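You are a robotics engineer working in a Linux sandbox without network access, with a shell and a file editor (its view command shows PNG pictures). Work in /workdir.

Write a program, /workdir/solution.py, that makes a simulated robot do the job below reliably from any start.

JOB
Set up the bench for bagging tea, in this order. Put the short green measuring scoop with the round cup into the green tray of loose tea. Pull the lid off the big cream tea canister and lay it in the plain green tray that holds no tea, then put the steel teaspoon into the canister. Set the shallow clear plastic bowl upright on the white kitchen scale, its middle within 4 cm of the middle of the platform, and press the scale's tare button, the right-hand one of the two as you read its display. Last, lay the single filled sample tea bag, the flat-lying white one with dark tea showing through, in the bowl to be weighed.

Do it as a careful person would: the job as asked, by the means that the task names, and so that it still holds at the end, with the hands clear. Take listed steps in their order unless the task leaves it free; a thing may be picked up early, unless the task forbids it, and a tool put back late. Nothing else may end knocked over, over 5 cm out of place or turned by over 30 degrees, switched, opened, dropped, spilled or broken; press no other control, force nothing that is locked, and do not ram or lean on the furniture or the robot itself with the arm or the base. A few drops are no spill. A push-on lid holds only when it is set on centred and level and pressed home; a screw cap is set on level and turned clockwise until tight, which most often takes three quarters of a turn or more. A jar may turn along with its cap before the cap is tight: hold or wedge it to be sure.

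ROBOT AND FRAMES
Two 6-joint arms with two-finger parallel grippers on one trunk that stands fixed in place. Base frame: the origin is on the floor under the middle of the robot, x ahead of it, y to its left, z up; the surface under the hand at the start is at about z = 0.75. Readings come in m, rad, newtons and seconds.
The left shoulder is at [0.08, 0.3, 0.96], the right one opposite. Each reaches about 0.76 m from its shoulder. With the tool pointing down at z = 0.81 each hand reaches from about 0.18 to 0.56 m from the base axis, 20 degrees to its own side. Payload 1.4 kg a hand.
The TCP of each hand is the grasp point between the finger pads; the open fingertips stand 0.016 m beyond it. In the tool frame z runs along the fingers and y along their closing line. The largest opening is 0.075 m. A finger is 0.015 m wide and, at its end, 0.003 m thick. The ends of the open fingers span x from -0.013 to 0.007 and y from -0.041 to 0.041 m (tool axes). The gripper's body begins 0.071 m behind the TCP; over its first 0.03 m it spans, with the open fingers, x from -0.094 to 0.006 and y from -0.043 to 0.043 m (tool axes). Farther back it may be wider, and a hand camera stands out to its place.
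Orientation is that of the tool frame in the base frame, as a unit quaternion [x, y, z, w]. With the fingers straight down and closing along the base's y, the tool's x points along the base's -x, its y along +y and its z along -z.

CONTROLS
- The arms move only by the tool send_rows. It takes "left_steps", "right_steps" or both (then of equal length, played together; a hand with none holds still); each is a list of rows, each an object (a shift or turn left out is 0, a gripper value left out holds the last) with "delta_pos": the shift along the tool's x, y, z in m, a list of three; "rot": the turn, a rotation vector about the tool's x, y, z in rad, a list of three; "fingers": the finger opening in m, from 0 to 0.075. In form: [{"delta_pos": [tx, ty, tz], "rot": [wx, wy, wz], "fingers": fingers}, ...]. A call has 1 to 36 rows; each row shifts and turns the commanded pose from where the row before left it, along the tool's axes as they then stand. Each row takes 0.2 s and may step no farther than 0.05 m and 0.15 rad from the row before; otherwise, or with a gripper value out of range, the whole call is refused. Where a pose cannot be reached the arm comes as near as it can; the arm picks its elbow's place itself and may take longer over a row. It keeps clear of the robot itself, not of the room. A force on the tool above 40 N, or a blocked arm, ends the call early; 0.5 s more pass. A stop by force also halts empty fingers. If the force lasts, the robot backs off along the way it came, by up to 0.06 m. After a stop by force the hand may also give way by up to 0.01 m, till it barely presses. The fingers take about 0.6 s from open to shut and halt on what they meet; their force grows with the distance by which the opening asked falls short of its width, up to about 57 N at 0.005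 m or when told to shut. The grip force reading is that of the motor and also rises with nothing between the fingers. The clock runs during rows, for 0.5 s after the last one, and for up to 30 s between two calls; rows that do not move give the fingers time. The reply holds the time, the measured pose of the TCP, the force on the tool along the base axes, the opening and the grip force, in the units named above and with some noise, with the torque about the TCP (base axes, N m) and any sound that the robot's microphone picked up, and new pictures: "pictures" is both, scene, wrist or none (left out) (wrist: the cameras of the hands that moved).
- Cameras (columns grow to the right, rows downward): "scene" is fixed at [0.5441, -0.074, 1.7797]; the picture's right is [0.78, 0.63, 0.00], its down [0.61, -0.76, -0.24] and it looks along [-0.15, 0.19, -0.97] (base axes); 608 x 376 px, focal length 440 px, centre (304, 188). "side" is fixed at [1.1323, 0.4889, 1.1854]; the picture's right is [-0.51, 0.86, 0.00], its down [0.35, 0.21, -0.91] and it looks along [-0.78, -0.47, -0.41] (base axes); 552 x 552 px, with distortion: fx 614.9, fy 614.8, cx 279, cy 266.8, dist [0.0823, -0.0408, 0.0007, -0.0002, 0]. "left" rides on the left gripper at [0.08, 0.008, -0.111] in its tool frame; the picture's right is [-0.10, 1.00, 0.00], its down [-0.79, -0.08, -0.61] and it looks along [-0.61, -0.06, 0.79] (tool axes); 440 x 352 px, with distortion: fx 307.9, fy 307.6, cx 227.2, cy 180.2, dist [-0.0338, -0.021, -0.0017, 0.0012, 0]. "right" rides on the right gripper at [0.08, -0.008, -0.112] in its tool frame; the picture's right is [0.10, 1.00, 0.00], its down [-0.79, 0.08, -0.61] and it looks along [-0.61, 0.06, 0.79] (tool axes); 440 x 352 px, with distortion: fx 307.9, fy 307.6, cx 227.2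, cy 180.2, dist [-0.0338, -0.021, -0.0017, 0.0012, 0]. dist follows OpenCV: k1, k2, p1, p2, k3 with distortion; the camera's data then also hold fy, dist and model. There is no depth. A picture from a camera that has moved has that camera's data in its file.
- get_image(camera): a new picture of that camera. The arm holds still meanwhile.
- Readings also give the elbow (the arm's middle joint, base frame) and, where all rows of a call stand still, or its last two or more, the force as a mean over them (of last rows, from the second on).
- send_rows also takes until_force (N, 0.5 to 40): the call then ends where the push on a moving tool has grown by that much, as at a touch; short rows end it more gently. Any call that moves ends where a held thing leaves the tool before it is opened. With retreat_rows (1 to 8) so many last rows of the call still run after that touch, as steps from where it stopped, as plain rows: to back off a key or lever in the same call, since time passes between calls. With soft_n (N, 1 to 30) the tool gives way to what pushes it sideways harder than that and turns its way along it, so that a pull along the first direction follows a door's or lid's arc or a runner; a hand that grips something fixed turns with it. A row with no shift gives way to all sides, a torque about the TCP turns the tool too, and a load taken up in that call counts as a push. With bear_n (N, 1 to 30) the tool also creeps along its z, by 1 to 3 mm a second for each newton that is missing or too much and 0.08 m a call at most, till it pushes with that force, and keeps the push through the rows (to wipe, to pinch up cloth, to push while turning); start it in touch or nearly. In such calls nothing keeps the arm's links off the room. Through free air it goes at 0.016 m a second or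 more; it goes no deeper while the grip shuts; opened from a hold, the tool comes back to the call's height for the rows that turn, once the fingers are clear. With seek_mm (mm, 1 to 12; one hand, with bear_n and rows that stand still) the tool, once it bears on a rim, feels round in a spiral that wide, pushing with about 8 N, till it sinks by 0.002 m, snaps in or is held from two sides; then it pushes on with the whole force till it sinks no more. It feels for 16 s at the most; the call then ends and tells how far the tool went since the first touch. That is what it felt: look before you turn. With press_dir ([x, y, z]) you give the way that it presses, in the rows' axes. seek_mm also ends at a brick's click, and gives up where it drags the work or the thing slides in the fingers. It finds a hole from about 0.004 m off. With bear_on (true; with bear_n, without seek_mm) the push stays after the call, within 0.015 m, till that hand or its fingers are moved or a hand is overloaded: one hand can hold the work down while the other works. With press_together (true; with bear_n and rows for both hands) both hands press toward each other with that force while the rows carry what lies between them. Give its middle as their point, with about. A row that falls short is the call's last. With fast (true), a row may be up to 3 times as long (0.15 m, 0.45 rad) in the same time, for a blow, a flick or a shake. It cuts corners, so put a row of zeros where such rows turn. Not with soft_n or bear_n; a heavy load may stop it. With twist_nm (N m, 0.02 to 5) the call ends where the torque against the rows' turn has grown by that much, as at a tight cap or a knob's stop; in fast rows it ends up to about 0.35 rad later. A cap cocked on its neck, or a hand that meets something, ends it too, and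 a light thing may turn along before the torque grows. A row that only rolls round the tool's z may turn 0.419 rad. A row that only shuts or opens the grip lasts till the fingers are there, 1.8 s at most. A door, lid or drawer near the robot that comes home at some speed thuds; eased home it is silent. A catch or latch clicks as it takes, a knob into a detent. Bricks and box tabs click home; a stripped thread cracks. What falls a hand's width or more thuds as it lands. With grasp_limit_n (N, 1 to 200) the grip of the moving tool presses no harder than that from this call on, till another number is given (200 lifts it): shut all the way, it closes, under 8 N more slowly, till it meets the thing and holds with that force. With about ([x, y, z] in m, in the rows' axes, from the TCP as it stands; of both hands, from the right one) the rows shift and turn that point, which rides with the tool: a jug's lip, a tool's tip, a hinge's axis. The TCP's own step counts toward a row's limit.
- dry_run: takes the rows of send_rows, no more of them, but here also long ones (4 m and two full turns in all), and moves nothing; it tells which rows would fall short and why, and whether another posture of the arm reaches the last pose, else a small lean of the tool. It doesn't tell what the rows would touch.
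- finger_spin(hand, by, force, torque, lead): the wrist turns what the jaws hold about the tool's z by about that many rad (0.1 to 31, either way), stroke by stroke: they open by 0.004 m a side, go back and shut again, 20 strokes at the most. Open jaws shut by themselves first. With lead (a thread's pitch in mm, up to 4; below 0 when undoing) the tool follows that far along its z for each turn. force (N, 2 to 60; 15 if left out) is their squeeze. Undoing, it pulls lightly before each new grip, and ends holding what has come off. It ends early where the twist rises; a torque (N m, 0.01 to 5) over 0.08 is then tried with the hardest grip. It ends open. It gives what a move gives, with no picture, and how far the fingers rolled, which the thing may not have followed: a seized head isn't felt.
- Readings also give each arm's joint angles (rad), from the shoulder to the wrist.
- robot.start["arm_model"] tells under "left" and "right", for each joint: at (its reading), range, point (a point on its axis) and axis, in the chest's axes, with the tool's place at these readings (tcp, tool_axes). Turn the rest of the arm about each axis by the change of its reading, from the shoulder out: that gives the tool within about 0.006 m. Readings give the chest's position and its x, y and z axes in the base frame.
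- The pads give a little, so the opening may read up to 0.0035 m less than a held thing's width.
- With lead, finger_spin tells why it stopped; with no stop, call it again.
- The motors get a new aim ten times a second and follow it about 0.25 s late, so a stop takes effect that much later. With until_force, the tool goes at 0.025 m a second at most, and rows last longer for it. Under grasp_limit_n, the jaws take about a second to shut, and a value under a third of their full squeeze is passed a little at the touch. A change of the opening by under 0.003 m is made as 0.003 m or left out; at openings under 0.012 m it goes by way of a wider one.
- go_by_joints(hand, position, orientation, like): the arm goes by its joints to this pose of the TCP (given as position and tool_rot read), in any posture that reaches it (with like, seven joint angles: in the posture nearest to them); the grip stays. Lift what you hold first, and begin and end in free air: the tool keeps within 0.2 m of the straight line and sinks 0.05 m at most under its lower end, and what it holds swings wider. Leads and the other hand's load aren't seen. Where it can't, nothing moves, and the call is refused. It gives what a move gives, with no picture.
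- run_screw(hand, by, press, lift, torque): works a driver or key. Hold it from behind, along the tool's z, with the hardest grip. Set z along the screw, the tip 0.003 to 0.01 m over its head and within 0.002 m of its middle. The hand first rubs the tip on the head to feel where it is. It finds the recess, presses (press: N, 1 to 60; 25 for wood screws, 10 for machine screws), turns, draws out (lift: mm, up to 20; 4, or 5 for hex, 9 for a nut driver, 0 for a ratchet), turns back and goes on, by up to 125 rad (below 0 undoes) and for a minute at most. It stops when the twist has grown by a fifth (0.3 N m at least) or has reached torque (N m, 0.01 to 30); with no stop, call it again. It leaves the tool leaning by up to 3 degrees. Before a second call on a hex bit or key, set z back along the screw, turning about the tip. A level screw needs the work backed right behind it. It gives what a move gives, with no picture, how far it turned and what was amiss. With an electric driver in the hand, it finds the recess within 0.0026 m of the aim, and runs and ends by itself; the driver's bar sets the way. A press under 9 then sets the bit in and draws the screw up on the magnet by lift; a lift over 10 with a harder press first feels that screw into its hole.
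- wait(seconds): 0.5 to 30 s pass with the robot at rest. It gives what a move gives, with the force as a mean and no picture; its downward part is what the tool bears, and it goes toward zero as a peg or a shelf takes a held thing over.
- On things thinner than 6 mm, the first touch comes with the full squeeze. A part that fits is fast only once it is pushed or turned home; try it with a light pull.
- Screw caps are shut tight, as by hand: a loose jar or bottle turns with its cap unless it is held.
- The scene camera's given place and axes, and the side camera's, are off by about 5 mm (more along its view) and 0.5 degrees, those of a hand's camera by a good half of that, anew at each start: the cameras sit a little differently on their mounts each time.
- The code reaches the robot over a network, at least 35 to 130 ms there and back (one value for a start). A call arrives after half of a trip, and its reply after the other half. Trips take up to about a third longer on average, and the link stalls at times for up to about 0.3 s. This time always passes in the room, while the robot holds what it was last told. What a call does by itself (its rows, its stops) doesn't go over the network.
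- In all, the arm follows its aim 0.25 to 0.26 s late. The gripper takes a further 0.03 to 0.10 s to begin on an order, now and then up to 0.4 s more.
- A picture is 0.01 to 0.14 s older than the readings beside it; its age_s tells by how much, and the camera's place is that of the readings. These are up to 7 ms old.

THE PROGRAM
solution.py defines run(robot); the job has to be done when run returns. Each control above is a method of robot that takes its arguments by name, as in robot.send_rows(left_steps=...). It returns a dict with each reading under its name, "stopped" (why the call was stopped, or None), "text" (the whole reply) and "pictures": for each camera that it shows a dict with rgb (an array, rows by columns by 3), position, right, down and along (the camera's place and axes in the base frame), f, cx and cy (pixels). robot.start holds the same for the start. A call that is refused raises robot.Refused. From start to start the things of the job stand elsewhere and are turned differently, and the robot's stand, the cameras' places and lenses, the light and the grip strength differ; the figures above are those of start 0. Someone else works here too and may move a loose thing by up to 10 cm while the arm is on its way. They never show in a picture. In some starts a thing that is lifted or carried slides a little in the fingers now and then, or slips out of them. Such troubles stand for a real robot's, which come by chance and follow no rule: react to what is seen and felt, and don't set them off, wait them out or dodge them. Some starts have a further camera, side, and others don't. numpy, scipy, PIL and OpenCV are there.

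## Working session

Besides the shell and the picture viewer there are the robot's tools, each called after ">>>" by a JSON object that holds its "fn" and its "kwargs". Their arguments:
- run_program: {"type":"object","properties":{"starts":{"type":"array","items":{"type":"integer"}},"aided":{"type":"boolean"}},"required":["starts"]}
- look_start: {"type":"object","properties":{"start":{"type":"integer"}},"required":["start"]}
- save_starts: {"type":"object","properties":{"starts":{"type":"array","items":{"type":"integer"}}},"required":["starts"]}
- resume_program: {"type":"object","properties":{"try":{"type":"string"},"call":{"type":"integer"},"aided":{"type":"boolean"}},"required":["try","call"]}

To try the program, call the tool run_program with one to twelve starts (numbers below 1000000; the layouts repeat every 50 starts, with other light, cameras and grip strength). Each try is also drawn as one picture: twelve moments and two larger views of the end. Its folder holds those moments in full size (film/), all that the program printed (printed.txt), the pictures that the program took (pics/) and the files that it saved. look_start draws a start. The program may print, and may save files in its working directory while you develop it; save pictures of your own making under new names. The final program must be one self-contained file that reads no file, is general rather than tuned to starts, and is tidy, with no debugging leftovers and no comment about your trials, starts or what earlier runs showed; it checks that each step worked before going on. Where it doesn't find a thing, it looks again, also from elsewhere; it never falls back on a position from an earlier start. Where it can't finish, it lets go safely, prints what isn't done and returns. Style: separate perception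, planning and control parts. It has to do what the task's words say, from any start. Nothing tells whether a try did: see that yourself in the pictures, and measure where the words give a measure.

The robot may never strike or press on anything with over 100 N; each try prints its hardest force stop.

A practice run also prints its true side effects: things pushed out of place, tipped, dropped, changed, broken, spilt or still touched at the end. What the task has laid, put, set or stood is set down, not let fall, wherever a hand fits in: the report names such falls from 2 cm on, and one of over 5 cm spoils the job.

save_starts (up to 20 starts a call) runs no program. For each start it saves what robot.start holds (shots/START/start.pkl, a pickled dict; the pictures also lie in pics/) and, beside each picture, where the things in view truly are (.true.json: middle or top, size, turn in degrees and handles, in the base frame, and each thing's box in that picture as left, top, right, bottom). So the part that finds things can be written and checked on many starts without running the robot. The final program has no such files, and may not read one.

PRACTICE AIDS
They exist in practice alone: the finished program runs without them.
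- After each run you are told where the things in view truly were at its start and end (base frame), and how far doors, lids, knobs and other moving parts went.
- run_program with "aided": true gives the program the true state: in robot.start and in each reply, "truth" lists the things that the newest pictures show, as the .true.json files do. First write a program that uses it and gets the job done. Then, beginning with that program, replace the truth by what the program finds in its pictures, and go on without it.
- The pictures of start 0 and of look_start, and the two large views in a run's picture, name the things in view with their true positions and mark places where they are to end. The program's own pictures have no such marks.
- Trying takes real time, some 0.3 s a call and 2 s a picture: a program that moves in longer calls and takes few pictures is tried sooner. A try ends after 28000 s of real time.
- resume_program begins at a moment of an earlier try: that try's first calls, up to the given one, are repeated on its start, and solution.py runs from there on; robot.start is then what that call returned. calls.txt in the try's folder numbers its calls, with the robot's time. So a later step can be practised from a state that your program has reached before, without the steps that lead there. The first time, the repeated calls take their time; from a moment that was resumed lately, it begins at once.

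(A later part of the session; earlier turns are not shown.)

```bash
cd /workdir && ls -la . src dev tools && wc -l src/*.py && cat src/10_head.py
```

```text
.:
total 60
drwxr-xr-x 10 agent agent  4096 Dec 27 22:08 .
drwxr-xr-x 22 root  root   4096 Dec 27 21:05 ..
drwxr-xr-x  2 agent agent  4096 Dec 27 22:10 dev
drwxr-xr-x  2 agent agent  4096 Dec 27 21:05 pics
drwxr-xr-x 11 agent agent  4096 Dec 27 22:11 runs
drwxr-xr-x 42 agent agent  4096 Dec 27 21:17 shots
-rw-r--r--  1 agent agent 18210 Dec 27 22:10 solution.py
drwxr-xr-x  2 agent agent  4096 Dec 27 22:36 src
drwxr-xr-x  3 agent agent  4096 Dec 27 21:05 start0
drwxr-xr-x  2 agent agent  4096 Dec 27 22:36 tools
drwxr-xr-x  2 agent agent  4096 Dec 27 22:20 view

dev:
total 44
drwxr-xr-x  2 agent agent 4096 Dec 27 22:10 .
drwxr-xr-x 10 agent agent 4096 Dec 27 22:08 ..
-rw-r--r--  1 agent agent 6125 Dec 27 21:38 base.py
-rw-r--r--  1 agent agent 1196 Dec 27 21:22 e1.py
-rw-r--r--  1 agent agent 2048 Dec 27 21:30 e2.py
-rw-r--r--  1 agent agent 3248 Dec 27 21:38 e3.py
-rw-r--r--  1 agent agent 1156 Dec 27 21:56 e4.py
-rw-r--r--  1 agent agent 2666 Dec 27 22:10 e5.py
-rw-r--r--  1 agent agent  508 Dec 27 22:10 harness.py
-rw-r--r--  1 agent agent 1505 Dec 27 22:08 truth.py

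src:
total 68
drwxr-xr-x  2 agent agent  4096 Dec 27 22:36 .
drwxr-xr-x 10 agent agent  4096 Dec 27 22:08 ..
-rw-r--r--  1 agent agent  4580 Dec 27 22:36 10_head.py
-rw-r--r--  1 agent agent 20791 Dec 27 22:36 20_vision.py
-rw-r--r--  1 agent agent 10742 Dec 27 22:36 30_kin.py
-rw-r--r--  1 agent agent  8956 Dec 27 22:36 35_plan.py
-rw-r--r--  1 agent agent  3493 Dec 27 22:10 40_control.py

tools:
total 88
drwxr-xr-x  2 agent agent 4096 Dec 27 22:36 .
drwxr-xr-x 10 agent agent 4096 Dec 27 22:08 ..
-rw-r--r--  1 agent agent 1671 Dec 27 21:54 avg.py
-rw-r--r--  1 agent agent 5650 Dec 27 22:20 bundle.py
-rw-r--r--  1 agent agent 1896 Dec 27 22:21 colstat.py
-rw-r--r--  1 agent agent  861 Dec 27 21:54 common.py
-rw-r--r--  1 agent agent 1038 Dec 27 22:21 fing.py
-rw-r--r--  1 agent agent 2123 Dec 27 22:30 fing2.py
-rw-r--r--  1 agent agent 5672 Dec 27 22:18 fit0.py
-rw-r--r--  1 agent agent 2004 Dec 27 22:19 fit1.py
-rw-r--r--  1 agent agent 1103 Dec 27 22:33 lib.py
-rw-r--r--  1 agent agent  485 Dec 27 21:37 logsheet.py
-rw-r--r--  1 agent agent  568 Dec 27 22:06 plot.py
-rw-r--r--  1 agent agent 1262 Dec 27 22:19 rect1.py
-rw-r--r--  1 agent agent  848 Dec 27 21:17 sheet.py
-rw-r--r--  1 agent agent 1254 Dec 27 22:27 t_false.py
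-rw-r--r--  1 agent agent 2138 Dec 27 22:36 t_plan.py
-rw-r--r--  1 agent agent 1826 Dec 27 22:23 t_search.py
-rw-r--r--  1 agent agent 2165 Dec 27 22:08 t_spoon.py
-rw-r--r--  1 agent agent 1491 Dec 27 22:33 t_wrist.py
  135 src/10_head.py
  396 src/20_vision.py
  201 src/30_kin.py
  188 src/35_plan.py
   71 src/40_control.py
  991 total
"""Sets up the bench for bagging tea: scoop, lid, teaspoon, bowl, tare button, sample bag.

Parts: measures and geometry, perception, planning, control, and the steps of the job.
All lengths are in metres and all places in the robot's base frame.
"""
import copy
from dataclasses import dataclass

import cv2
import numpy as np
from scipy.linalg import block_diag
from scipy.spatial.transform import Rotation

# =====================================================================================
# Measures and geometry
# =====================================================================================

TABLE_Z = 0.75
TRAY_HALF = np.array([0.1440, 0.0765])     # half length and half width over the flange
TRAY_FLANGE = 0.012
TRAY_HEIGHT = 0.060
TRAY_FLOOR = 0.004
TEA_DEPTH = 0.022                          # loose tea, in the tray and in the canister
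SCOOP_RADIUS = 0.0252
SCOOP_HEIGHT = 0.025
SCOOP_HANDLE = 0.049                       # from the cup's middle to the handle's end
CAN_RADIUS = 0.058
CAN_HEIGHT = 0.100
LID_RADIUS = 0.061
LID_SEAT = 0.086                           # the lid's lower edge above the canister's foot
KNOB_HEIGHT = 0.038                        # the knob's middle above the lid's lower edge
KNOB_RADIUS = 0.011
SPOON_LENGTH = 0.140
BOWL_RADIUS = 0.0795
BOWL_HEIGHT = 0.038
PLATFORM_RADIUS = 0.052
PLATFORM_HEIGHT = 0.032
TARE_BUTTON = np.array([-0.090, -0.0105, 0.024])   # scale's frame: x away from the reader
BAG_HALF = np.array([0.050, 0.036])
BASKET_HALF = np.array([0.156, 0.068])
BASKET_HEIGHT = 0.073
CLUTTER_HALF = np.array([0.16, 0.15])      # kept clear of beside the plain tray, whatever stands there
CLUTTER_HEIGHT = 0.125
SAFE_LEVEL = TABLE_Z + 0.17                # an empty hand at this height passes over everything

OPEN = 0.075
FINGER_TIP = 0.016                         # the fingertips beyond the TCP
UP = np.array([0.0, 0.0, 1.0])
TOOL_DOWN = np.diag([-1.0, 1.0, -1.0])


def rotation(vector):
    return Rotation.from_rotvec(vector).as_matrix()


def rotation_vector(matrix):
    return Rotation.from_matrix(matrix).as_rotvec()


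def transposed(matrix):
    return np.swapaxes(matrix, -1, -2)


def turn(axis, angle):
    """Rotation about the axis 'x', 'y' or 'z'; an array of angles gives an array of them."""
    return rotation(np.multiply.outer(angle, np.eye(3)['xyz'.index(axis)]))


def direction(angle):
    """Level unit vector(s) at this angle from the base's x."""
    return np.stack([np.cos(angle), np.sin(angle), np.zeros_like(angle, dtype=float)], -1)


def bearing(vector):
    return np.arctan2(vector[..., 1], vector[..., 0])


def wrap(angle):
    return (angle + np.pi) % (2 * np.pi) - np.pi


def level_distance(a, b):
    return float(np.linalg.norm((np.asarray(a) - b)[:2]))


def tool_axes(heading, pitch, roll=0.0, lean=0.0):
    """Tool pointing down, pitched toward the heading, rolled, then leant about its closing line."""
    return turn('z', heading) @ turn('y', -pitch) @ TOOL_DOWN @ turn('z', roll) @ turn('y', lean)


def ring(radius, z=0.0, count=48, middle=(0.0, 0.0)):
    return direction(np.arange(count) * 2 * np.pi / count) * radius + [middle[0], middle[1], z]


def path(corners, step=0.004):
    """Evenly spaced points along the line through these corners."""
    corners = np.array(corners, float)
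    run = np.r_[0, np.cumsum(np.linalg.norm(np.diff(corners, axis=0), axis=1))]
    count = max(1, round(run[-1] / step))
    at = (np.arange(count) + 0.5) * run[-1] / count
    return np.stack([np.interp(at, run, column) for column in corners.T], 1)


def frame(half, z, step=0.008, middle=0.0):
    """Points round a level rectangle."""
    return path([(middle + a * half[0], b * half[1], z) for a, b in ((1, 1), (-1, 1), (-1, -1), (1, -1), (1, 1))], step)


def both_sides(points):
    """The points, then their mirror image about the x-z plane in reverse order."""
    return np.r_[points, points[::-1] * [1, -1, 1]]


def grid(*values):
    """All combinations of the values, one flat array for each."""
    return [a.ravel() for a in np.meshgrid(*values, indexing='ij')]


def apply(axes, vector):
    """Turns vector(s) by rotation(s)."""
    return np.einsum('...ij,...j->...i', axes, vector)


@dataclass
class Thing:
    """Where a thing stands: the origin of its shape (on its foot) and its turn about z."""
    kind: str
    place: np.ndarray
    yaw: float = 0.0

    def point(self, local):
        return self.place + np.asarray(local) @ turn('z', self.yaw).T

    def local(self, point):
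        return (np.asarray(point) - self.place) @ turn('z', self.yaw)
```

```bash
cd /workdir && cat src/20_vision.py
```

```text
# =====================================================================================
# Perception
# =====================================================================================

def ramp(values, zero, one):
    return np.clip((values - zero) / (one - zero), 0, 1)


def colour_cues(rgb):
    """Channels in which outlines show as steps, and soft classes (0 to 1) of the bench's colours."""
    red, green, blue = cv2.split(cv2.GaussianBlur(rgb.astype(np.float32), (0, 0), 0.7))
    low, high = np.minimum(np.minimum(red, green), blue), np.maximum(np.maximum(red, green), blue)
    reddish, bluish = np.log((red + 8) / (green + 8)), np.log((blue + 8) / (green + 8))
    return {
        'whiteness': low, 'brightness': high, 'redness': red - green, 'greenness': green - (red + blue) / 2,
        'pale': ramp(low, 70, 115) * ramp(np.abs(reddish), 0.22, 0.12) * ramp(bluish, -0.30, -0.18),
        'green': ramp(-reddish - bluish, 0.40, 0.75) * ramp(reddish, -0.05, -0.15),
        'red': ramp(reddish, 0.10, 0.38),
        'pink': ramp(reddish, 0.12, 0.22) * ramp(reddish, 0.60, 0.45) * ramp(bluish, 0.02, 0.08) * ramp(low, 60, 90),
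        'wood': ramp(reddish, 0.05, 0.14) * ramp(reddish, 0.50, 0.38) * ramp(bluish, -0.13, -0.24) * ramp(high, 60, 100),
        'dark': ramp(high, 90, 55),
    }


def sample(image, pixels):
    pixels = pixels.astype(np.float32)
    return cv2.remap(image, pixels[..., 0], pixels[..., 1], cv2.INTER_LINEAR)


class View:
    """A picture freed of distortion, its camera's pose, and which of its pixels are clear.

    The camera may truly be turned about the pivot, by a twist of the given covariance.
    """

    def __init__(self, picture):
        self.focal = np.array([picture['f'], picture.get('fy', picture['f'])])
        self.centre = np.array([picture['cx'], picture['cy']])
        lens = np.array([[self.focal[0], 0, self.centre[0]], [0, self.focal[1], self.centre[1]], [0, 0, 1]])
        distortion = np.array(picture.get('dist', np.zeros(5)), float)
        self.rgb = cv2.undistort(picture['rgb'], lens, distortion)
        self.cues = colour_cues(self.rgb)
        whole = cv2.undistort(np.ones(self.rgb.shape[:2], np.float32), lens, distortion)
        self.clear = cv2.erode((whole > 0.99).astype(np.float32), np.ones((3, 3)))
        self.position = np.array(picture['position'])
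        self.axes = Rotation.from_matrix(np.transpose([picture[key] for key in ('right', 'down', 'along')])).as_matrix()
        self.pivot, self.twist_covariance = self.position, np.eye(3) * 1e-8

    def twisted(self, twist):
        view = copy.copy(self)
        view.position = self.pivot + rotation(twist) @ (self.position - self.pivot)
        view.axes = rotation(twist) @ self.axes
        return view

    def depth(self, points):
        return (points - self.position) @ self.axes[:, 2]

    def project(self, points):
        local = (points - self.position) @ self.axes
        return local[..., :2] / np.maximum(local[..., 2:], 1e-3) * self.focal + self.centre

    def hide(self, points, margin=0.0):
        """Marks the pixels of the convex solid through these points, grown by the margin, as not clear."""
        points = (points[:, None] + margin * ring(1.0, count=8) @ self.axes.T).reshape(-1, 3)
        points = points[self.depth(points) > 0.02]
        if len(points) > 2:
            cv2.fillConvexPoly(self.clear, cv2.convexHull(np.round(self.project(points)).astype(np.int32)), 0.0)


# ----- What the things look like -----------------------------------------------------

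@dataclass
class Patch:
    """Level points of a thing that show one colour class, or with expected=False don't."""
    cue: str
    points: np.ndarray
    expected: bool = True


@dataclass
class Outline:
    """A closed line on a thing, or the silhouette of the convex solid through the points."""
    cue: str
    points: np.ndarray
    sign: int = 1          # 1: the cue is higher inside, -1: lower inside, 0: either
    solid: bool = False


@dataclass
class Looks:
    patches: list          # to find the thing by
    outlines: list         # to measure it by
    sure: float            # the least quality of a sighting that is believed
    period: float = 2 * np.pi     # the turn after which its patches are the same; 0: round


def egg(z, grow=0.0, count=64):
    """The outline of the scale's body, round the middle of its platform."""
    x, y, _ = ring(1.0, count=count).T
    return np.c_[(0.088 + grow) * x - 0.023, (0.0674 + grow + 0.006 * x) * y, np.full(count, z)]


def ball(radius, half_height, z):
    return np.concatenate([ring(radius * np.cos(a), z + half_height * np.sin(a), 32) for a in np.linspace(-1.4, 1.4, 15)])


def tray_looks(inside):
    patches = [Patch('green', frame(TRAY_HALF - 0.007, TRAY_HEIGHT, 0.02)),
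               Patch('green', frame(TRAY_HALF + 0.005, TRAY_HEIGHT, 0.02), False),
               Patch(inside, frame((0.08, 0.02), 0.04, 0.03))]
    return Looks(patches, [Outline('greenness', frame(TRAY_HALF + 0.001, TRAY_HEIGHT))], 0.50, np.pi)


def lid_looks(seat):
    patches = [Patch('wood', ring(0.005, seat + KNOB_HEIGHT, 6)),
               Patch('pale', np.r_[ring(0.032, seat + 0.02, 8), ring(0.05, seat + 0.02, 16)])]
    body = np.r_[ring(0.0602, seat, 96), ring(0.0602, seat + 0.017, 96), ring(0.056, seat + 0.021, 96)]
    outlines = [Outline('whiteness', body, 1, True), Outline('whiteness', ball(0.0108, 0.008, seat + 0.039), -1, True)]
    return Looks(patches, outlines, 0.45, 0.0)


def open_canister_looks():
    patches = [Patch('dark', np.r_[ring(0.05, CAN_HEIGHT, 24), ring(0.03, CAN_HEIGHT, 8)]),
               Patch('edge', ring(CAN_RADIUS - 0.002, CAN_HEIGHT)), Patch('dark', ring(0.0585, CAN_HEIGHT, 24), False)]
    return Looks(patches, [Outline('brightness', ring(CAN_RADIUS - 0.0015, CAN_HEIGHT, 96), -1)], 0.60, 0.0)


def scoop_looks():
    handle = both_sides(path([(0.027, 0.0074, 0.0245), (0.046, 0.0055, 0.0245), (0.0486, 0.003, 0.0245),
                              (0.0486, 0.0, 0.0245)], 0.003))
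    rim = ring(0.0256, SCOOP_HEIGHT)
    patches = [Patch('green', ring(0.019, SCOOP_HEIGHT, 12)), Patch('edge', rim), Patch('edge', handle)]
    return Looks(patches, [Outline('brightness', rim, 0), Outline('whiteness', handle, 0)], 0.64)


def spoon_looks():
    handle = both_sides(path([(-0.069, 0.0, 0.0034), (-0.069, 0.002, 0.0034), (-0.065, 0.005, 0.0034),
                              (-0.02, 0.0035, 0.0087), (0.026, 0.0022, 0.0145)]))
    head = ring(1.0, count=24) * [0.0214, 0.0141, 0] + [0.048, 0, 0.0105]
    patches = [Patch('red', path([(-0.064, 0, 0.006), (0.02, 0, 0.006)], 0.006), False),
               Patch('red', both_sides(path([(-0.064, 0.011, 0.006), (0.02, 0.011, 0.006)], 0.012))),
               Patch('red', both_sides(path([(0.04, 0.007, 0.01), (0.058, 0.006, 0.01)], 0.006)), False),
               Patch('red', both_sides(path([(0.03, 0.02, 0.01), (0.06, 0.022, 0.01)], 0.01)))]
    return Looks(patches, [Outline('redness', handle, -1), Outline('redness', head, -1)], 0.60)


def bowl_looks():
    patches = [Patch('pale', np.r_[ring(0.073, BOWL_HEIGHT, 32), ring(0.04, BOWL_HEIGHT, 12)]),
               Patch('pale', ring(0.087, BOWL_HEIGHT, 32), False)]
    return Looks(patches, [Outline('whiteness', ring(0.0802, BOWL_HEIGHT, 96))], 0.60, 0.0)


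def scale_looks(loaded):
    """A loaded scale is known by its front alone, since the bowl hides the rest."""
    def shown(points):
        return points[points[:, 0] < -0.055] if loaded else points

    display = frame((0.0105, 0.0232), 0.025, 0.004, -0.0702)
    patches = [Patch('pale', shown(egg(0.016, -0.007, 48))), Patch('pale', shown(egg(0.016, 0.008, 48)), False),
               Patch('edge', display)]
    outlines = [Outline('whiteness', display, -1), Outline('whiteness', shown(np.r_[egg(0.011), egg(0.0173)]), 1, True)]
    outlines += [Outline('whiteness', ring(0.006, 0.0227, 16, (-0.09, y)), -1) for y in (-0.0105, 0.0105)]
    if not loaded:
        patches.append(Patch('edge', ring(0.0533, PLATFORM_HEIGHT, 32)))
        outlines.append(Outline('whiteness', ring(0.0533, PLATFORM_HEIGHT, 64)))
    return Looks(patches, outlines, 0.52)


def bag_looks():
    seam = path([(-0.043, 0.0352, 0.0095), (-0.025, 0.0344, 0.009), (0, 0.0366, 0.008), (0.042, 0.0376, 0.007)])
    outline = np.r_[seam, path([(0.0516, 0.033, 0.007), (0.0516, -0.012, 0.007)]), seam[::-1] * [1, -1, 1],
                    path([(-0.0494, -0.026, 0.0045), (-0.0494, 0.026, 0.0045)])]
    patches = [Patch('pale', np.r_[frame(BAG_HALF - 0.008, 0.008, 0.012), ring(0.012, 0.008, 4)]),
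               Patch('pale', frame(BAG_HALF + 0.008, 0.008, 0.012), False),
               Patch('red', both_sides(path([(-0.04, 0.046, 0.008), (0.045, 0.046, 0.008)], 0.012)))]
    return Looks(patches, [Outline('whiteness', outline)], 0.62, np.pi)


def basket_looks():
    patches = [Patch('pink', frame(BASKET_HALF - 0.005, BASKET_HEIGHT, 0.02)),
               Patch('pink', frame(BASKET_HALF + 0.008, BASKET_HEIGHT, 0.02), False),
               Patch('red', frame((0.08, 0.015), 0.05, 0.03), False)]
    return Looks(patches, [Outline('whiteness', frame(BASKET_HALF, BASKET_HEIGHT))], 0.42, np.pi)


LOOKS = {'tea tray': tray_looks('dark'), 'plain tray': tray_looks('green'), 'scoop': scoop_looks(),
         'canister': lid_looks(LID_SEAT), 'open canister': open_canister_looks(), 'lid': lid_looks(0.0),
         'spoon': spoon_looks(), 'bowl': bowl_looks(), 'scale': scale_looks(False), 'loaded scale': scale_looks(True),
         'bag': bag_looks(), 'basket': basket_looks()}


# ----- Finding a thing ---------------------------------------------------------------

CELL = 0.002
EDGE_DIRECTIONS = 8


def outward_normals(loop):
    along = np.roll(loop, -1, 0) - np.roll(loop, 1, 0)
    normals = np.c_[along[:, 1], -along[:, 0]] / (np.linalg.norm(along, axis=1, keepdims=True) + 1e-9)
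    return normals * np.sign(cv2.contourArea(loop.astype(np.float32), oriented=True))


def agreement_maps(view, patch, xs, ys, foot):
    """Seen from above at the patch's height: how well each cell agrees with the patch, from 0 to 1.

    An 'edge' patch has one map for each direction of its line. Hidden cells count half.
    """
    pixels = view.project(np.stack(np.broadcast_arrays(xs, ys[:, None], foot + patch.points[0, 2]), -1))
    if patch.cue == 'edge':
        shade = cv2.GaussianBlur(sample(view.cues['brightness'] + view.cues['whiteness'], pixels), (0, 0), 0.7)
        slope = cv2.Sobel(shade, cv2.CV_32F, 1, 0) + 1j * cv2.Sobel(shade, cv2.CV_32F, 0, 1)
        doubled = slope ** 2 / (np.abs(slope) ** 2 + 25 ** 2)
        angles = np.arange(EDGE_DIRECTIONS) * np.pi / EDGE_DIRECTIONS
        maps = [0.5 + 0.5 * (doubled * np.exp(-2j * angle)).real.astype(np.float32) for angle in angles]
    else:
        shown = sample(view.cues[patch.cue], pixels)
        maps = [shown if patch.expected else 1 - shown]
    return 0.5 + (np.array(maps) - 0.5) * sample(view.clear, pixels)


def search(view, guess, span):
    """Slides and turns a thing's patches within the span of the guess. Gives the best pose and its score, 0 to 1."""
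    kind, looks, foot = guess.kind, LOOKS[guess.kind], guess.place[2]
    size = max(np.linalg.norm(patch.points[:, :2], axis=1).max() for patch in looks.patches)
    border = int(size / CELL) + 2
    stride = 2 if size > 0.1 else 1
    columns, rows = 2 * (np.broadcast_to(span, 2) / CELL).astype(int) + 1
    xs, ys = (middle + CELL * (np.arange(-border, count + border) - count // 2)
              for middle, count in zip(guess.place, (columns, rows)))
    maps = [agreement_maps(view, patch, xs, ys, foot) for patch in looks.patches]
    best, best_score = None, -1.0
    for yaw in np.linspace(0, looks.period, int(looks.period * size / (2 * stride * CELL)) + 1, endpoint=False):
        score = 1.0
        for patch, layers in zip(looks.patches, maps):
            points = (patch.points @ turn('z', yaw).T)[:, :2]
            chosen = np.round(bearing(outward_normals(points)) / np.pi * len(layers)).astype(int) % len(layers)
            total = np.zeros((len(range(0, rows, stride)), len(range(0, columns, stride))), np.float32)
            for layer, (column, row) in zip(chosen, np.round(points / CELL).astype(int) + border):
                total += layers[layer, row:row + rows:stride, column:column + columns:stride]
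            score = score * total / len(points)
        row, column = np.unravel_index(score.argmax(), score.shape)
        if score[row, column] > best_score:
            best_score = score[row, column]
            best = Thing(kind, np.array([xs[border + column * stride], ys[border + row * stride], foot]), yaw)
    return best, float(max(best_score, 0.0)) ** (1 / len(maps))


# ----- Measuring a thing -------------------------------------------------------------

def nearest_edges(view, outline, pixels, normals, reach):
    """For each point of an outline: how far off along its normal the best edge is, and how strong."""
    steps = np.arange(-reach - 1, reach + 1.01, 0.5)
    probes = pixels[:, None] + normals[:, None] * steps[:, None]
    profiles = sample(view.cues[outline.cue], probes)
    clear = sample(view.clear, probes) > 0.99
    falls = (profiles[:, :-4] - profiles[:, 4:]) * (clear[:, :-4] & clear[:, 4:])
    falls = (falls * outline.sign if outline.sign else np.abs(falls)) * np.exp(-0.5 * (steps[2:-2] / reach) ** 2)
    return steps[2:-2][falls.argmax(1)], falls.max(1), clear[:, len(steps) // 2]


def fit(view, outlines, world_points, start, prior, covariance, play):
    """Changes a state, from start on, until the outlines lie on edges of the picture.

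    world_points(points, state) places the outlines; play is how far off they may be at the start.
    Gives the state, its covariance, the share of the outlines in clear view, and the share of
    that which lies on an edge.
    """
    state, information = np.array(start, float), np.linalg.inv(covariance)
    pixels_per_metre = view.focal[0] / max(view.depth(world_points(outlines[0].points, state)).mean(), 0.1)
    finest = max(2.0, 0.0012 * pixels_per_metre)
    for reach in np.r_[np.geomspace(max(play * pixels_per_metre, 4.0), finest, 5), finest]:
        slopes, offsets, strengths, seen = [], [], [], []
        for outline in outlines:
            points = outline.points
            pixels = view.project(world_points(points, state))
            if outline.solid:
                hull = cv2.convexHull(pixels.astype(np.float32), returnPoints=False).ravel()
                points, pixels = points[hull], pixels[hull]
            normals = outward_normals(pixels)
            for collected, values in zip((offsets, strengths, seen), nearest_edges(view, outline, pixels, normals, reach)):
                collected.append(values)
            nudged = [view.project(world_points(points, state + 1e-5 * unit)) for unit in np.eye(len(state))]
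            slopes.append((((nudged - pixels) * normals).sum(-1) / 1e-5).T)
        slopes, offsets, strengths, seen = map(np.concatenate, (slopes, offsets, strengths, seen))
        trust = 0.2 * ramp(strengths, 2, 16) * seen
        step = np.zeros(len(state))
        for _ in range(8):
            misfit = offsets - slopes @ step
            weights = trust / (1 + (2 * misfit / reach) ** 2) ** 2
            normal = slopes.T @ (slopes * weights[:, None]) + information
            step = np.linalg.solve(normal, slopes.T @ (weights * offsets) - information @ (state - prior))
        state += step
    on_edge = seen & (np.abs(misfit) < 0.65 * finest) & (strengths > 4)
    return state, np.linalg.inv(normal), seen.mean(), on_edge.sum() / max(seen.sum(), 1)


@dataclass
class Sighting:
    thing: Thing
    quality: float
    twist: np.ndarray
    twist_covariance: np.ndarray


def mean_cue(view, cue, points):
    """The mean of a cue over those of the points that are in clear view."""
    pixels = view.project(points)[None]
    clear = sample(view.clear, pixels)
    return float((sample(view.cues[cue], pixels) * clear).sum() / max(clear.sum(), 1.0))


def sight_from(view, twist, guess, span, trusted):
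    """Searches with the camera taken as so twisted, then fits the thing's pose and the twist together."""
    looks = LOOKS[guess.kind]
    found, score = search(view.twisted(twist), guess, span)
    if found.kind == 'bag':
        halves = [mean_cue(view.twisted(twist), 'whiteness', found.point(ring(0.012, 0.01, 8, (x, 0))))
                  for x in (-0.024, 0.024)]
        found.yaw += np.pi * (halves[0] > halves[1])
    start = np.r_[found.place, found.yaw, twist]
    prior, spread = np.r_[found.place, found.yaw, 0, 0, 0], np.array([0.03, 0.03, 0.005, 0.2])
    doubt = 2 * np.sqrt(np.trace(view.twist_covariance)) * np.linalg.norm(found.place - view.pivot)
    expected = trusted and level_distance(found.place, guess.place) < 0.02 + doubt
    if expected:
        prior[:2], spread[:2] = guess.place[:2], 0.012
        swing = wrap(2 * (guess.yaw - found.yaw)) / 2
        if abs(swing) < 0.15:
            prior[3], spread[3] = found.yaw + swing, 0.03

    def world_points(points, state):
        placed = Thing(found.kind, state[:3], state[3]).point(points)
        return view.pivot + (placed - view.pivot) @ rotation(state[4:])

    covariance = block_diag(np.diag(spread ** 2), view.twist_covariance)
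    state, covariance, seen, support = fit(view, looks.outlines, world_points, start, prior, covariance, 0.006)
    quality = score * support * ramp(seen, 0.2, 0.5) * (1.2 if expected else 1.0)
    return Sighting(Thing(found.kind, state[:3], wrap(state[3])), quality, state[4:], covariance[4:, 4:])


def sight(view, guess, span, trusted=False):
    """Looks for a thing within the span of the guess; a trusted guess helps to tell the camera's twist."""
    twists = [np.zeros(3)]
    if np.trace(view.twist_covariance) > np.radians(3) ** 2:
        twists = [np.radians([x, y, 0]) for x in (-3.5, 0, 3.5) for y in (-3.5, 0, 3.5)]
    best = max((sight_from(view, twist, guess, span, trusted) for twist in twists), key=lambda s: s.quality)
    return best if best.quality >= LOOKS[guess.kind].sure else None


# ----- The cameras on the hands ------------------------------------------------------

# A finger's silhouette from its back round the tip to the edge of its inner face (y = 0), and its root.
FINGER = np.array([(8, 18.1, -42.7), (7, 6.9, -13.1), (6, 2.9, 14.8), (6, 0.5, 15.3), (-4, 0, 15), (-12, 0, 7.3),
                   (-26, 0, -12.7), (-38, 0, -31.7)]) / 1000
FINGER_ROOT = np.array([(8, 7, -13), (8, 27, -60), (8, 0, -60), (-62, 0, -60), (-26, 0, -13)]) / 1000
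PALM = np.array([(x, y, z) for x, z in ((5, -61), (5, -85), (-94, -61)) for y in (-75, 75)]) / 1000


class HandCamera:
    """Learns from each picture how the camera sits on its hand and how the wrist is off its reading."""

    def __init__(self, kinematics):
        self.kinematics = kinematics
        self.mount, self.mount_covariance = np.zeros(3), np.eye(3) * 0.003 ** 2
        self.wrist_axes, self.wrist_covariance = np.eye(3), np.eye(3) * np.radians(3) ** 2

    def view(self, picture, place, axes, opening):
        """The picture with the camera's true pose as far as it is known, from the hand's pose as read."""
        def both_fingers(points):
            return [(points + [0, opening / 2, 0]) * [1, side, 1] for side in (-1, 1)]

        def world_points(points, mount):
            return place + (points + mount) @ axes.T

        view = View(picture)
        if opening > 0.02:
            outlines = [Outline('brightness', points, -1) for points in both_fingers(path(FINGER, 0.0025))]
            covariance = self.mount_covariance + np.eye(3) * 0.0002 ** 2
            play = 0.001 + np.sqrt(np.trace(covariance))
            mount, covariance, _, support = fit(view, outlines, world_points, self.mount, self.mount, covariance, play)
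            if support > 0.6:
                self.mount, self.mount_covariance = mount, covariance
        for solid in (*both_fingers(FINGER[1:7]), *both_fingers(FINGER_ROOT), PALM):
            view.hide(world_points(solid, self.mount), 0.0015)
        self.wrist_axes = axes @ self.kinematics.roll(place, axes).T
        covariance = self.wrist_covariance + np.eye(3) * np.radians(0.4) ** 2
        view.position, view.pivot = view.position - axes @ self.mount, place
        view.twist_covariance = self.wrist_axes @ covariance @ self.wrist_axes.T
        return view.twisted(self.wrist_axes @ self.kinematics.wrist_error)

    def learn(self, sighting):
        """Takes over the twist found in the latest view."""
        self.kinematics.wrist_error += self.wrist_axes.T @ sighting.twist
        self.wrist_covariance = self.wrist_axes.T @ sighting.twist_covariance @ self.wrist_axes
```

```bash
cd /workdir && cat src/30_kin.py
```

```text
# =====================================================================================
# Planning
# =====================================================================================

class Kinematics:
    """Closed-form kinematics of one arm: a turning shoulder, three pitch joints and a wrist.

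    The hand is truly turned from its reading by wrist_error, given in the axes before the last joint.
    """

    MOVING = [0, 1, 3, 4, 5, 6]

    def __init__(self, model, chest):
        at, points, axes = (np.array(model[key]) for key in ('at', 'point', 'axis'))
        self.limits = np.array(model['range'])[self.MOVING]
        self.base = points[0] + chest
        self.sense = np.sign(axes[0][2])
        plane = np.array([np.cross(axes[1], UP), UP])
        upper, fore = plane @ (points[3] - points[1]), plane @ (points[4] - points[3])
        wrist = points[6] + axes[6] * ((points[5] - points[6]) @ axes[6])
        self.shoulder = plane @ (points[1] - points[0])
        self.links = np.linalg.norm([upper, fore, plane @ (wrist - points[4])], axis=1)
        self.zeros = np.array([np.arctan2(*upper) - at[1], np.arctan2(*fore) - at[1] - at[3], 0.0])
        self.wrist = np.array(model['tool_axes']) @ (wrist - model['tcp'])
        self.wrist_error = np.zeros(3)

    def heading(self, point):
        return bearing(point - self.base)

    def chain(self, joints):
        """Elbow, wrist pitch joint and wrist centre, and the axes of the last pitch link."""
        heading = self.sense * joints[..., 0]
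        out = direction(heading)
        angles = np.cumsum(joints[..., 1:4], -1) + self.zeros
        points = [self.base + out * self.shoulder[0] + UP * self.shoulder[1]]
        for i, length in enumerate(self.links):
            angle = angles[..., i, None]
            points.append(points[-1] + length * (out * np.sin(angle) + UP * np.cos(angle)))
        return *points[1:], turn('z', heading) @ turn('y', angles[..., 2])

    def forward(self, joints):
        *_, centre, link = self.chain(joints)
        axes = link @ turn('x', self.sense * (joints[..., 4] - np.pi / 2)) @ turn('z', self.sense * joints[..., 5])
        return centre - apply(axes, self.wrist), axes

    def inverse(self, place, axes):
        """Joint angles, and how much room (about in rad; below 0: out of reach) they leave."""
        centre = place + apply(axes, self.wrist) - self.base
        heading = bearing(centre)
        local = turn('z', -heading) @ axes
        x, z = local[..., 0], local[..., 2]
        pitch = np.arctan2(z[..., 0], z[..., 2]) % (2 * np.pi)
        x_unrolled = turn('y', pitch)[..., 0]
        roll = np.arctan2((x * np.cross(z, x_unrolled)).sum(-1), (x * x_unrolled).sum(-1))
        upper, fore, last = self.links
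        out = np.hypot(centre[..., 0], centre[..., 1]) - self.shoulder[0] - last * np.sin(pitch)
        up = centre[..., 2] - self.shoulder[1] - last * np.cos(pitch)
        span, line = np.hypot(out, up), np.arctan2(out, up)
        first = line - np.arccos(np.clip((upper ** 2 + span ** 2 - fore ** 2) / (2 * upper * span), -1, 1))
        second = line + np.arccos(np.clip((fore ** 2 + span ** 2 - upper ** 2) / (2 * fore * span), -1, 1))
        first, second = first - self.zeros[0], second - self.zeros[1]
        joints = np.stack([self.sense * heading, first, second - first, pitch - second,
                           np.pi / 2 - self.sense * np.arcsin(np.clip(z[..., 1], -1, 1)), self.sense * roll], -1)
        room = np.minimum(joints - self.limits[:, 0], self.limits[:, 1] - joints).min(-1)
        return joints, np.minimum(room, 10 * (upper + fore - span))

    def roll(self, place, axes):
        return turn('z', self.sense * self.inverse(place, axes)[0][..., 5])

    def misreading(self, place, axes):
        roll = self.roll(place, axes)
        return transposed(roll) @ rotation(self.wrist_error) @ roll

    def as_true(self, place, read_axes):
        return read_axes @ self.misreading(place, read_axes)

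    def as_read(self, place, true_axes):
        return true_axes @ transposed(self.misreading(place, true_axes))

    def room(self, place, true_axes):
        return self.inverse(place, self.as_read(place, true_axes))[1]


# ----- Keeping clear -----------------------------------------------------------------

CAMERA = np.array([0.080, 0.0, -0.111])
CAMERA_SLANT = np.radians(37.6)


def hand_balls(opening):
    """Balls (x, y, z and radius in the tool frame) round the hand; the last two are its fingertips."""
    balls = [(0.086, 0.0, -0.118, 0.022), (0.05, 0.0, -0.122, 0.008), (0.02, 0.0, -0.125, 0.008),
             (-0.044, 0.0, -0.115, 0.032), (-0.044, 0.0, -0.165, 0.032)]
    balls += [(x, y, -0.083, 0.012) for x in (-0.084, -0.044, -0.004) for y in (-0.033, 0.0, 0.033)]
    finger = [(0.004, -0.02, 0.004), (0.002, -0.04, 0.007), (0.0, -0.06, 0.011), (-0.025, -0.014, 0.003),
              (-0.036, -0.033, 0.005), (-0.047, -0.05, 0.007), (-0.07, -0.064, 0.008), (-0.086, -0.066, 0.009),
              (0.0, 0.008, 0.003)]
    balls += [(x, side * (opening / 2 + radius), z, radius) for x, z, radius in finger for side in (-1, 1)]
    return np.array(balls)


def box_outline_distance(local, half):
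    beyond = np.abs(local[..., :2]) - half
    return np.linalg.norm(np.maximum(beyond, 0), axis=-1) + np.minimum(beyond.max(-1), 0)


def thing_distance(thing, points):
    """Distance from points to an upright solid or wall that stands in for the thing."""
    local = thing.local(points)
    radial = np.hypot(local[..., 0], local[..., 1])
    if thing.kind in ('tea tray', 'plain tray'):
        outside, height = np.abs(box_outline_distance(local, TRAY_HALF) + 0.008) - 0.008, TRAY_HEIGHT
    elif thing.kind == 'basket':
        outside, height = box_outline_distance(local, BASKET_HALF), BASKET_HEIGHT
    elif thing.kind == 'clutter':
        outside, height = box_outline_distance(local, CLUTTER_HALF), CLUTTER_HEIGHT
    elif thing.kind in ('scale', 'loaded scale'):
        outside, height = np.hypot((local[..., 0] + 0.023) * 0.78, local[..., 1]) - 0.068, PLATFORM_HEIGHT
    elif thing.kind == 'open canister':
        outside, height = np.abs(radial - CAN_RADIUS + 0.002) - 0.002, CAN_HEIGHT
    elif thing.kind == 'bowl':
        outside, height = np.abs(radial - BOWL_RADIUS + 0.006) - 0.006, BOWL_HEIGHT
    elif thing.kind == 'canister':
        outside, height = radial - LID_RADIUS, np.where(radial < 0.035, 0.133, 0.11)
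    else:
        radius, height = {'lid': (0.05, 0.04), 'scoop': (SCOOP_RADIUS, SCOOP_HEIGHT), 'bag': (0.04, 0.016),
                          'spoon': (0.01, 0.01)}[thing.kind]
        outside = radial - radius
    above = local[..., 2] - height
    return np.hypot(np.maximum(outside, 0), np.maximum(above, 0)) + np.minimum(np.maximum(outside, above), 0)


def clearance(kinematics, place, axes, opening, obstacles, load=None):
    """The least gap that the hand, wrist, forearm and any load (tool-frame points) leave to the table and obstacles."""
    elbow, pitch_joint, centre, link = kinematics.chain(kinematics.inverse(place, axes)[0])
    balls = hand_balls(opening)
    if load is not None:
        balls = np.r_[np.c_[load, np.zeros(len(load))], balls]
    arm = np.stack([centre + 0.065 * link[..., 0], pitch_joint, 0.7 * pitch_joint + 0.3 * elbow], -2)
    points = np.concatenate([arm, place[..., None, :] + balls[:, :3] @ transposed(axes)], -2)
    above_table = points[..., 2] - TABLE_Z
    above_table[..., -2:] = np.inf
    gaps = np.min([above_table] + [thing_distance(thing, points) for thing in obstacles], 0)
    return (gaps - np.r_[0.04, 0.045, 0.035, balls[:, 3]]).min(-1)


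def merit(kinematics, places, axes, opening, obstacles, rise):
    """0 for poses with ample room and clearance, less for tight ones, minus infinity for unusable ones."""
    room = np.minimum(kinematics.room(places, axes), kinematics.room(places + rise * UP, axes))
    usable = room > 0.08
    gap = np.zeros(len(room))
    gap[usable] = clearance(kinematics, places[usable], axes[usable], opening, obstacles)
    value = -2 * np.maximum(0.3 - room, 0) - 40 * np.maximum(0.014 - gap, 0)
    return np.where(usable & (gap > 0), value, -np.inf)


def plan_route(kinematics, start, goal, opening, obstacles, lowest, load=None):
    """Poses as read: straight up from the start, then a swing of the joints to above the goal, no higher than needed."""
    best, best_gap = None, -np.inf
    for level in lowest + np.arange(0, 0.26, 0.012):
        ends = [(np.r_[place[:2], max(place[2], level)], axes) for place, axes in (start, goal)]
        joints, rooms = zip(*(kinematics.inverse(*end) for end in ends))
        if best is not None and min(rooms) < 0.03:
            break
        places, axes = kinematics.forward(np.linspace(*joints, 40))
        places[[0, -1]], axes[[0, -1]] = zip(*ends)
        gap = clearance(kinematics, places, axes, opening, obstacles, load).min()
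        if gap > best_gap:
            best, best_gap = (places, axes), gap
        if gap > 0.022:
            break
    return best


# ----- Where to look from ------------------------------------------------------------

def share_in_view(places, axes, points):
    """For poses of the hand: the share of the points that its camera sees past the fingers."""
    local = ((points - places[:, None]) @ axes - CAMERA) @ turn('y', -CAMERA_SLANT)
    across, up = (local[..., i] / np.maximum(local[..., 2], 1e-3) for i in (1, 0))
    return ((np.abs(across) < 0.58) & (up < 0.48) & ((up > 0.16) | ((np.abs(across) < 0.2) & (up > -0.2)))).mean(1)


def plan_look(kinematics, points, obstacles, like=None):
    """A pose well above the bench from which the camera sees the points, turned like the given axes if it can be."""
    middle = points.mean(0)
    swing, pitch, roll = grid(np.radians([-25, 0, 25]), np.radians(np.arange(-20, 41, 10)), np.radians(np.arange(-135, 136, 45)))
    turns = tool_axes(kinematics.heading(middle) + swing, pitch, roll)
    if like is not None:
        turns = np.r_[turns, like[None]]
    chosen, slant, distance = grid(np.arange(len(turns)), np.radians([18, 24, 30, 36]), np.arange(0.2, 0.46, 0.04))
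    axes, rays = turns[chosen], turn('y', -slant)[..., 2]
    places = middle - apply(axes, CAMERA + distance[:, None] * rays)
    liking = 3 * share_in_view(places, axes, points) - 1.5 * distance - 1.5 * np.maximum(apply(axes, rays)[:, 2] + 0.8, 0)
    liking -= 0.4 * np.linalg.norm(rotation_vector(axes @ (TOOL_DOWN if like is None else like).T), axis=1) ** 1.5 / 2
    liking[(places[:, 2] < SAFE_LEVEL) | (np.abs(places[:, 1]) > 0.42)] = -np.inf
    liking += merit(kinematics, places, axes, OPEN, obstacles, 0.0)
    best = liking.argmax()
    return places[best], axes[best]
```

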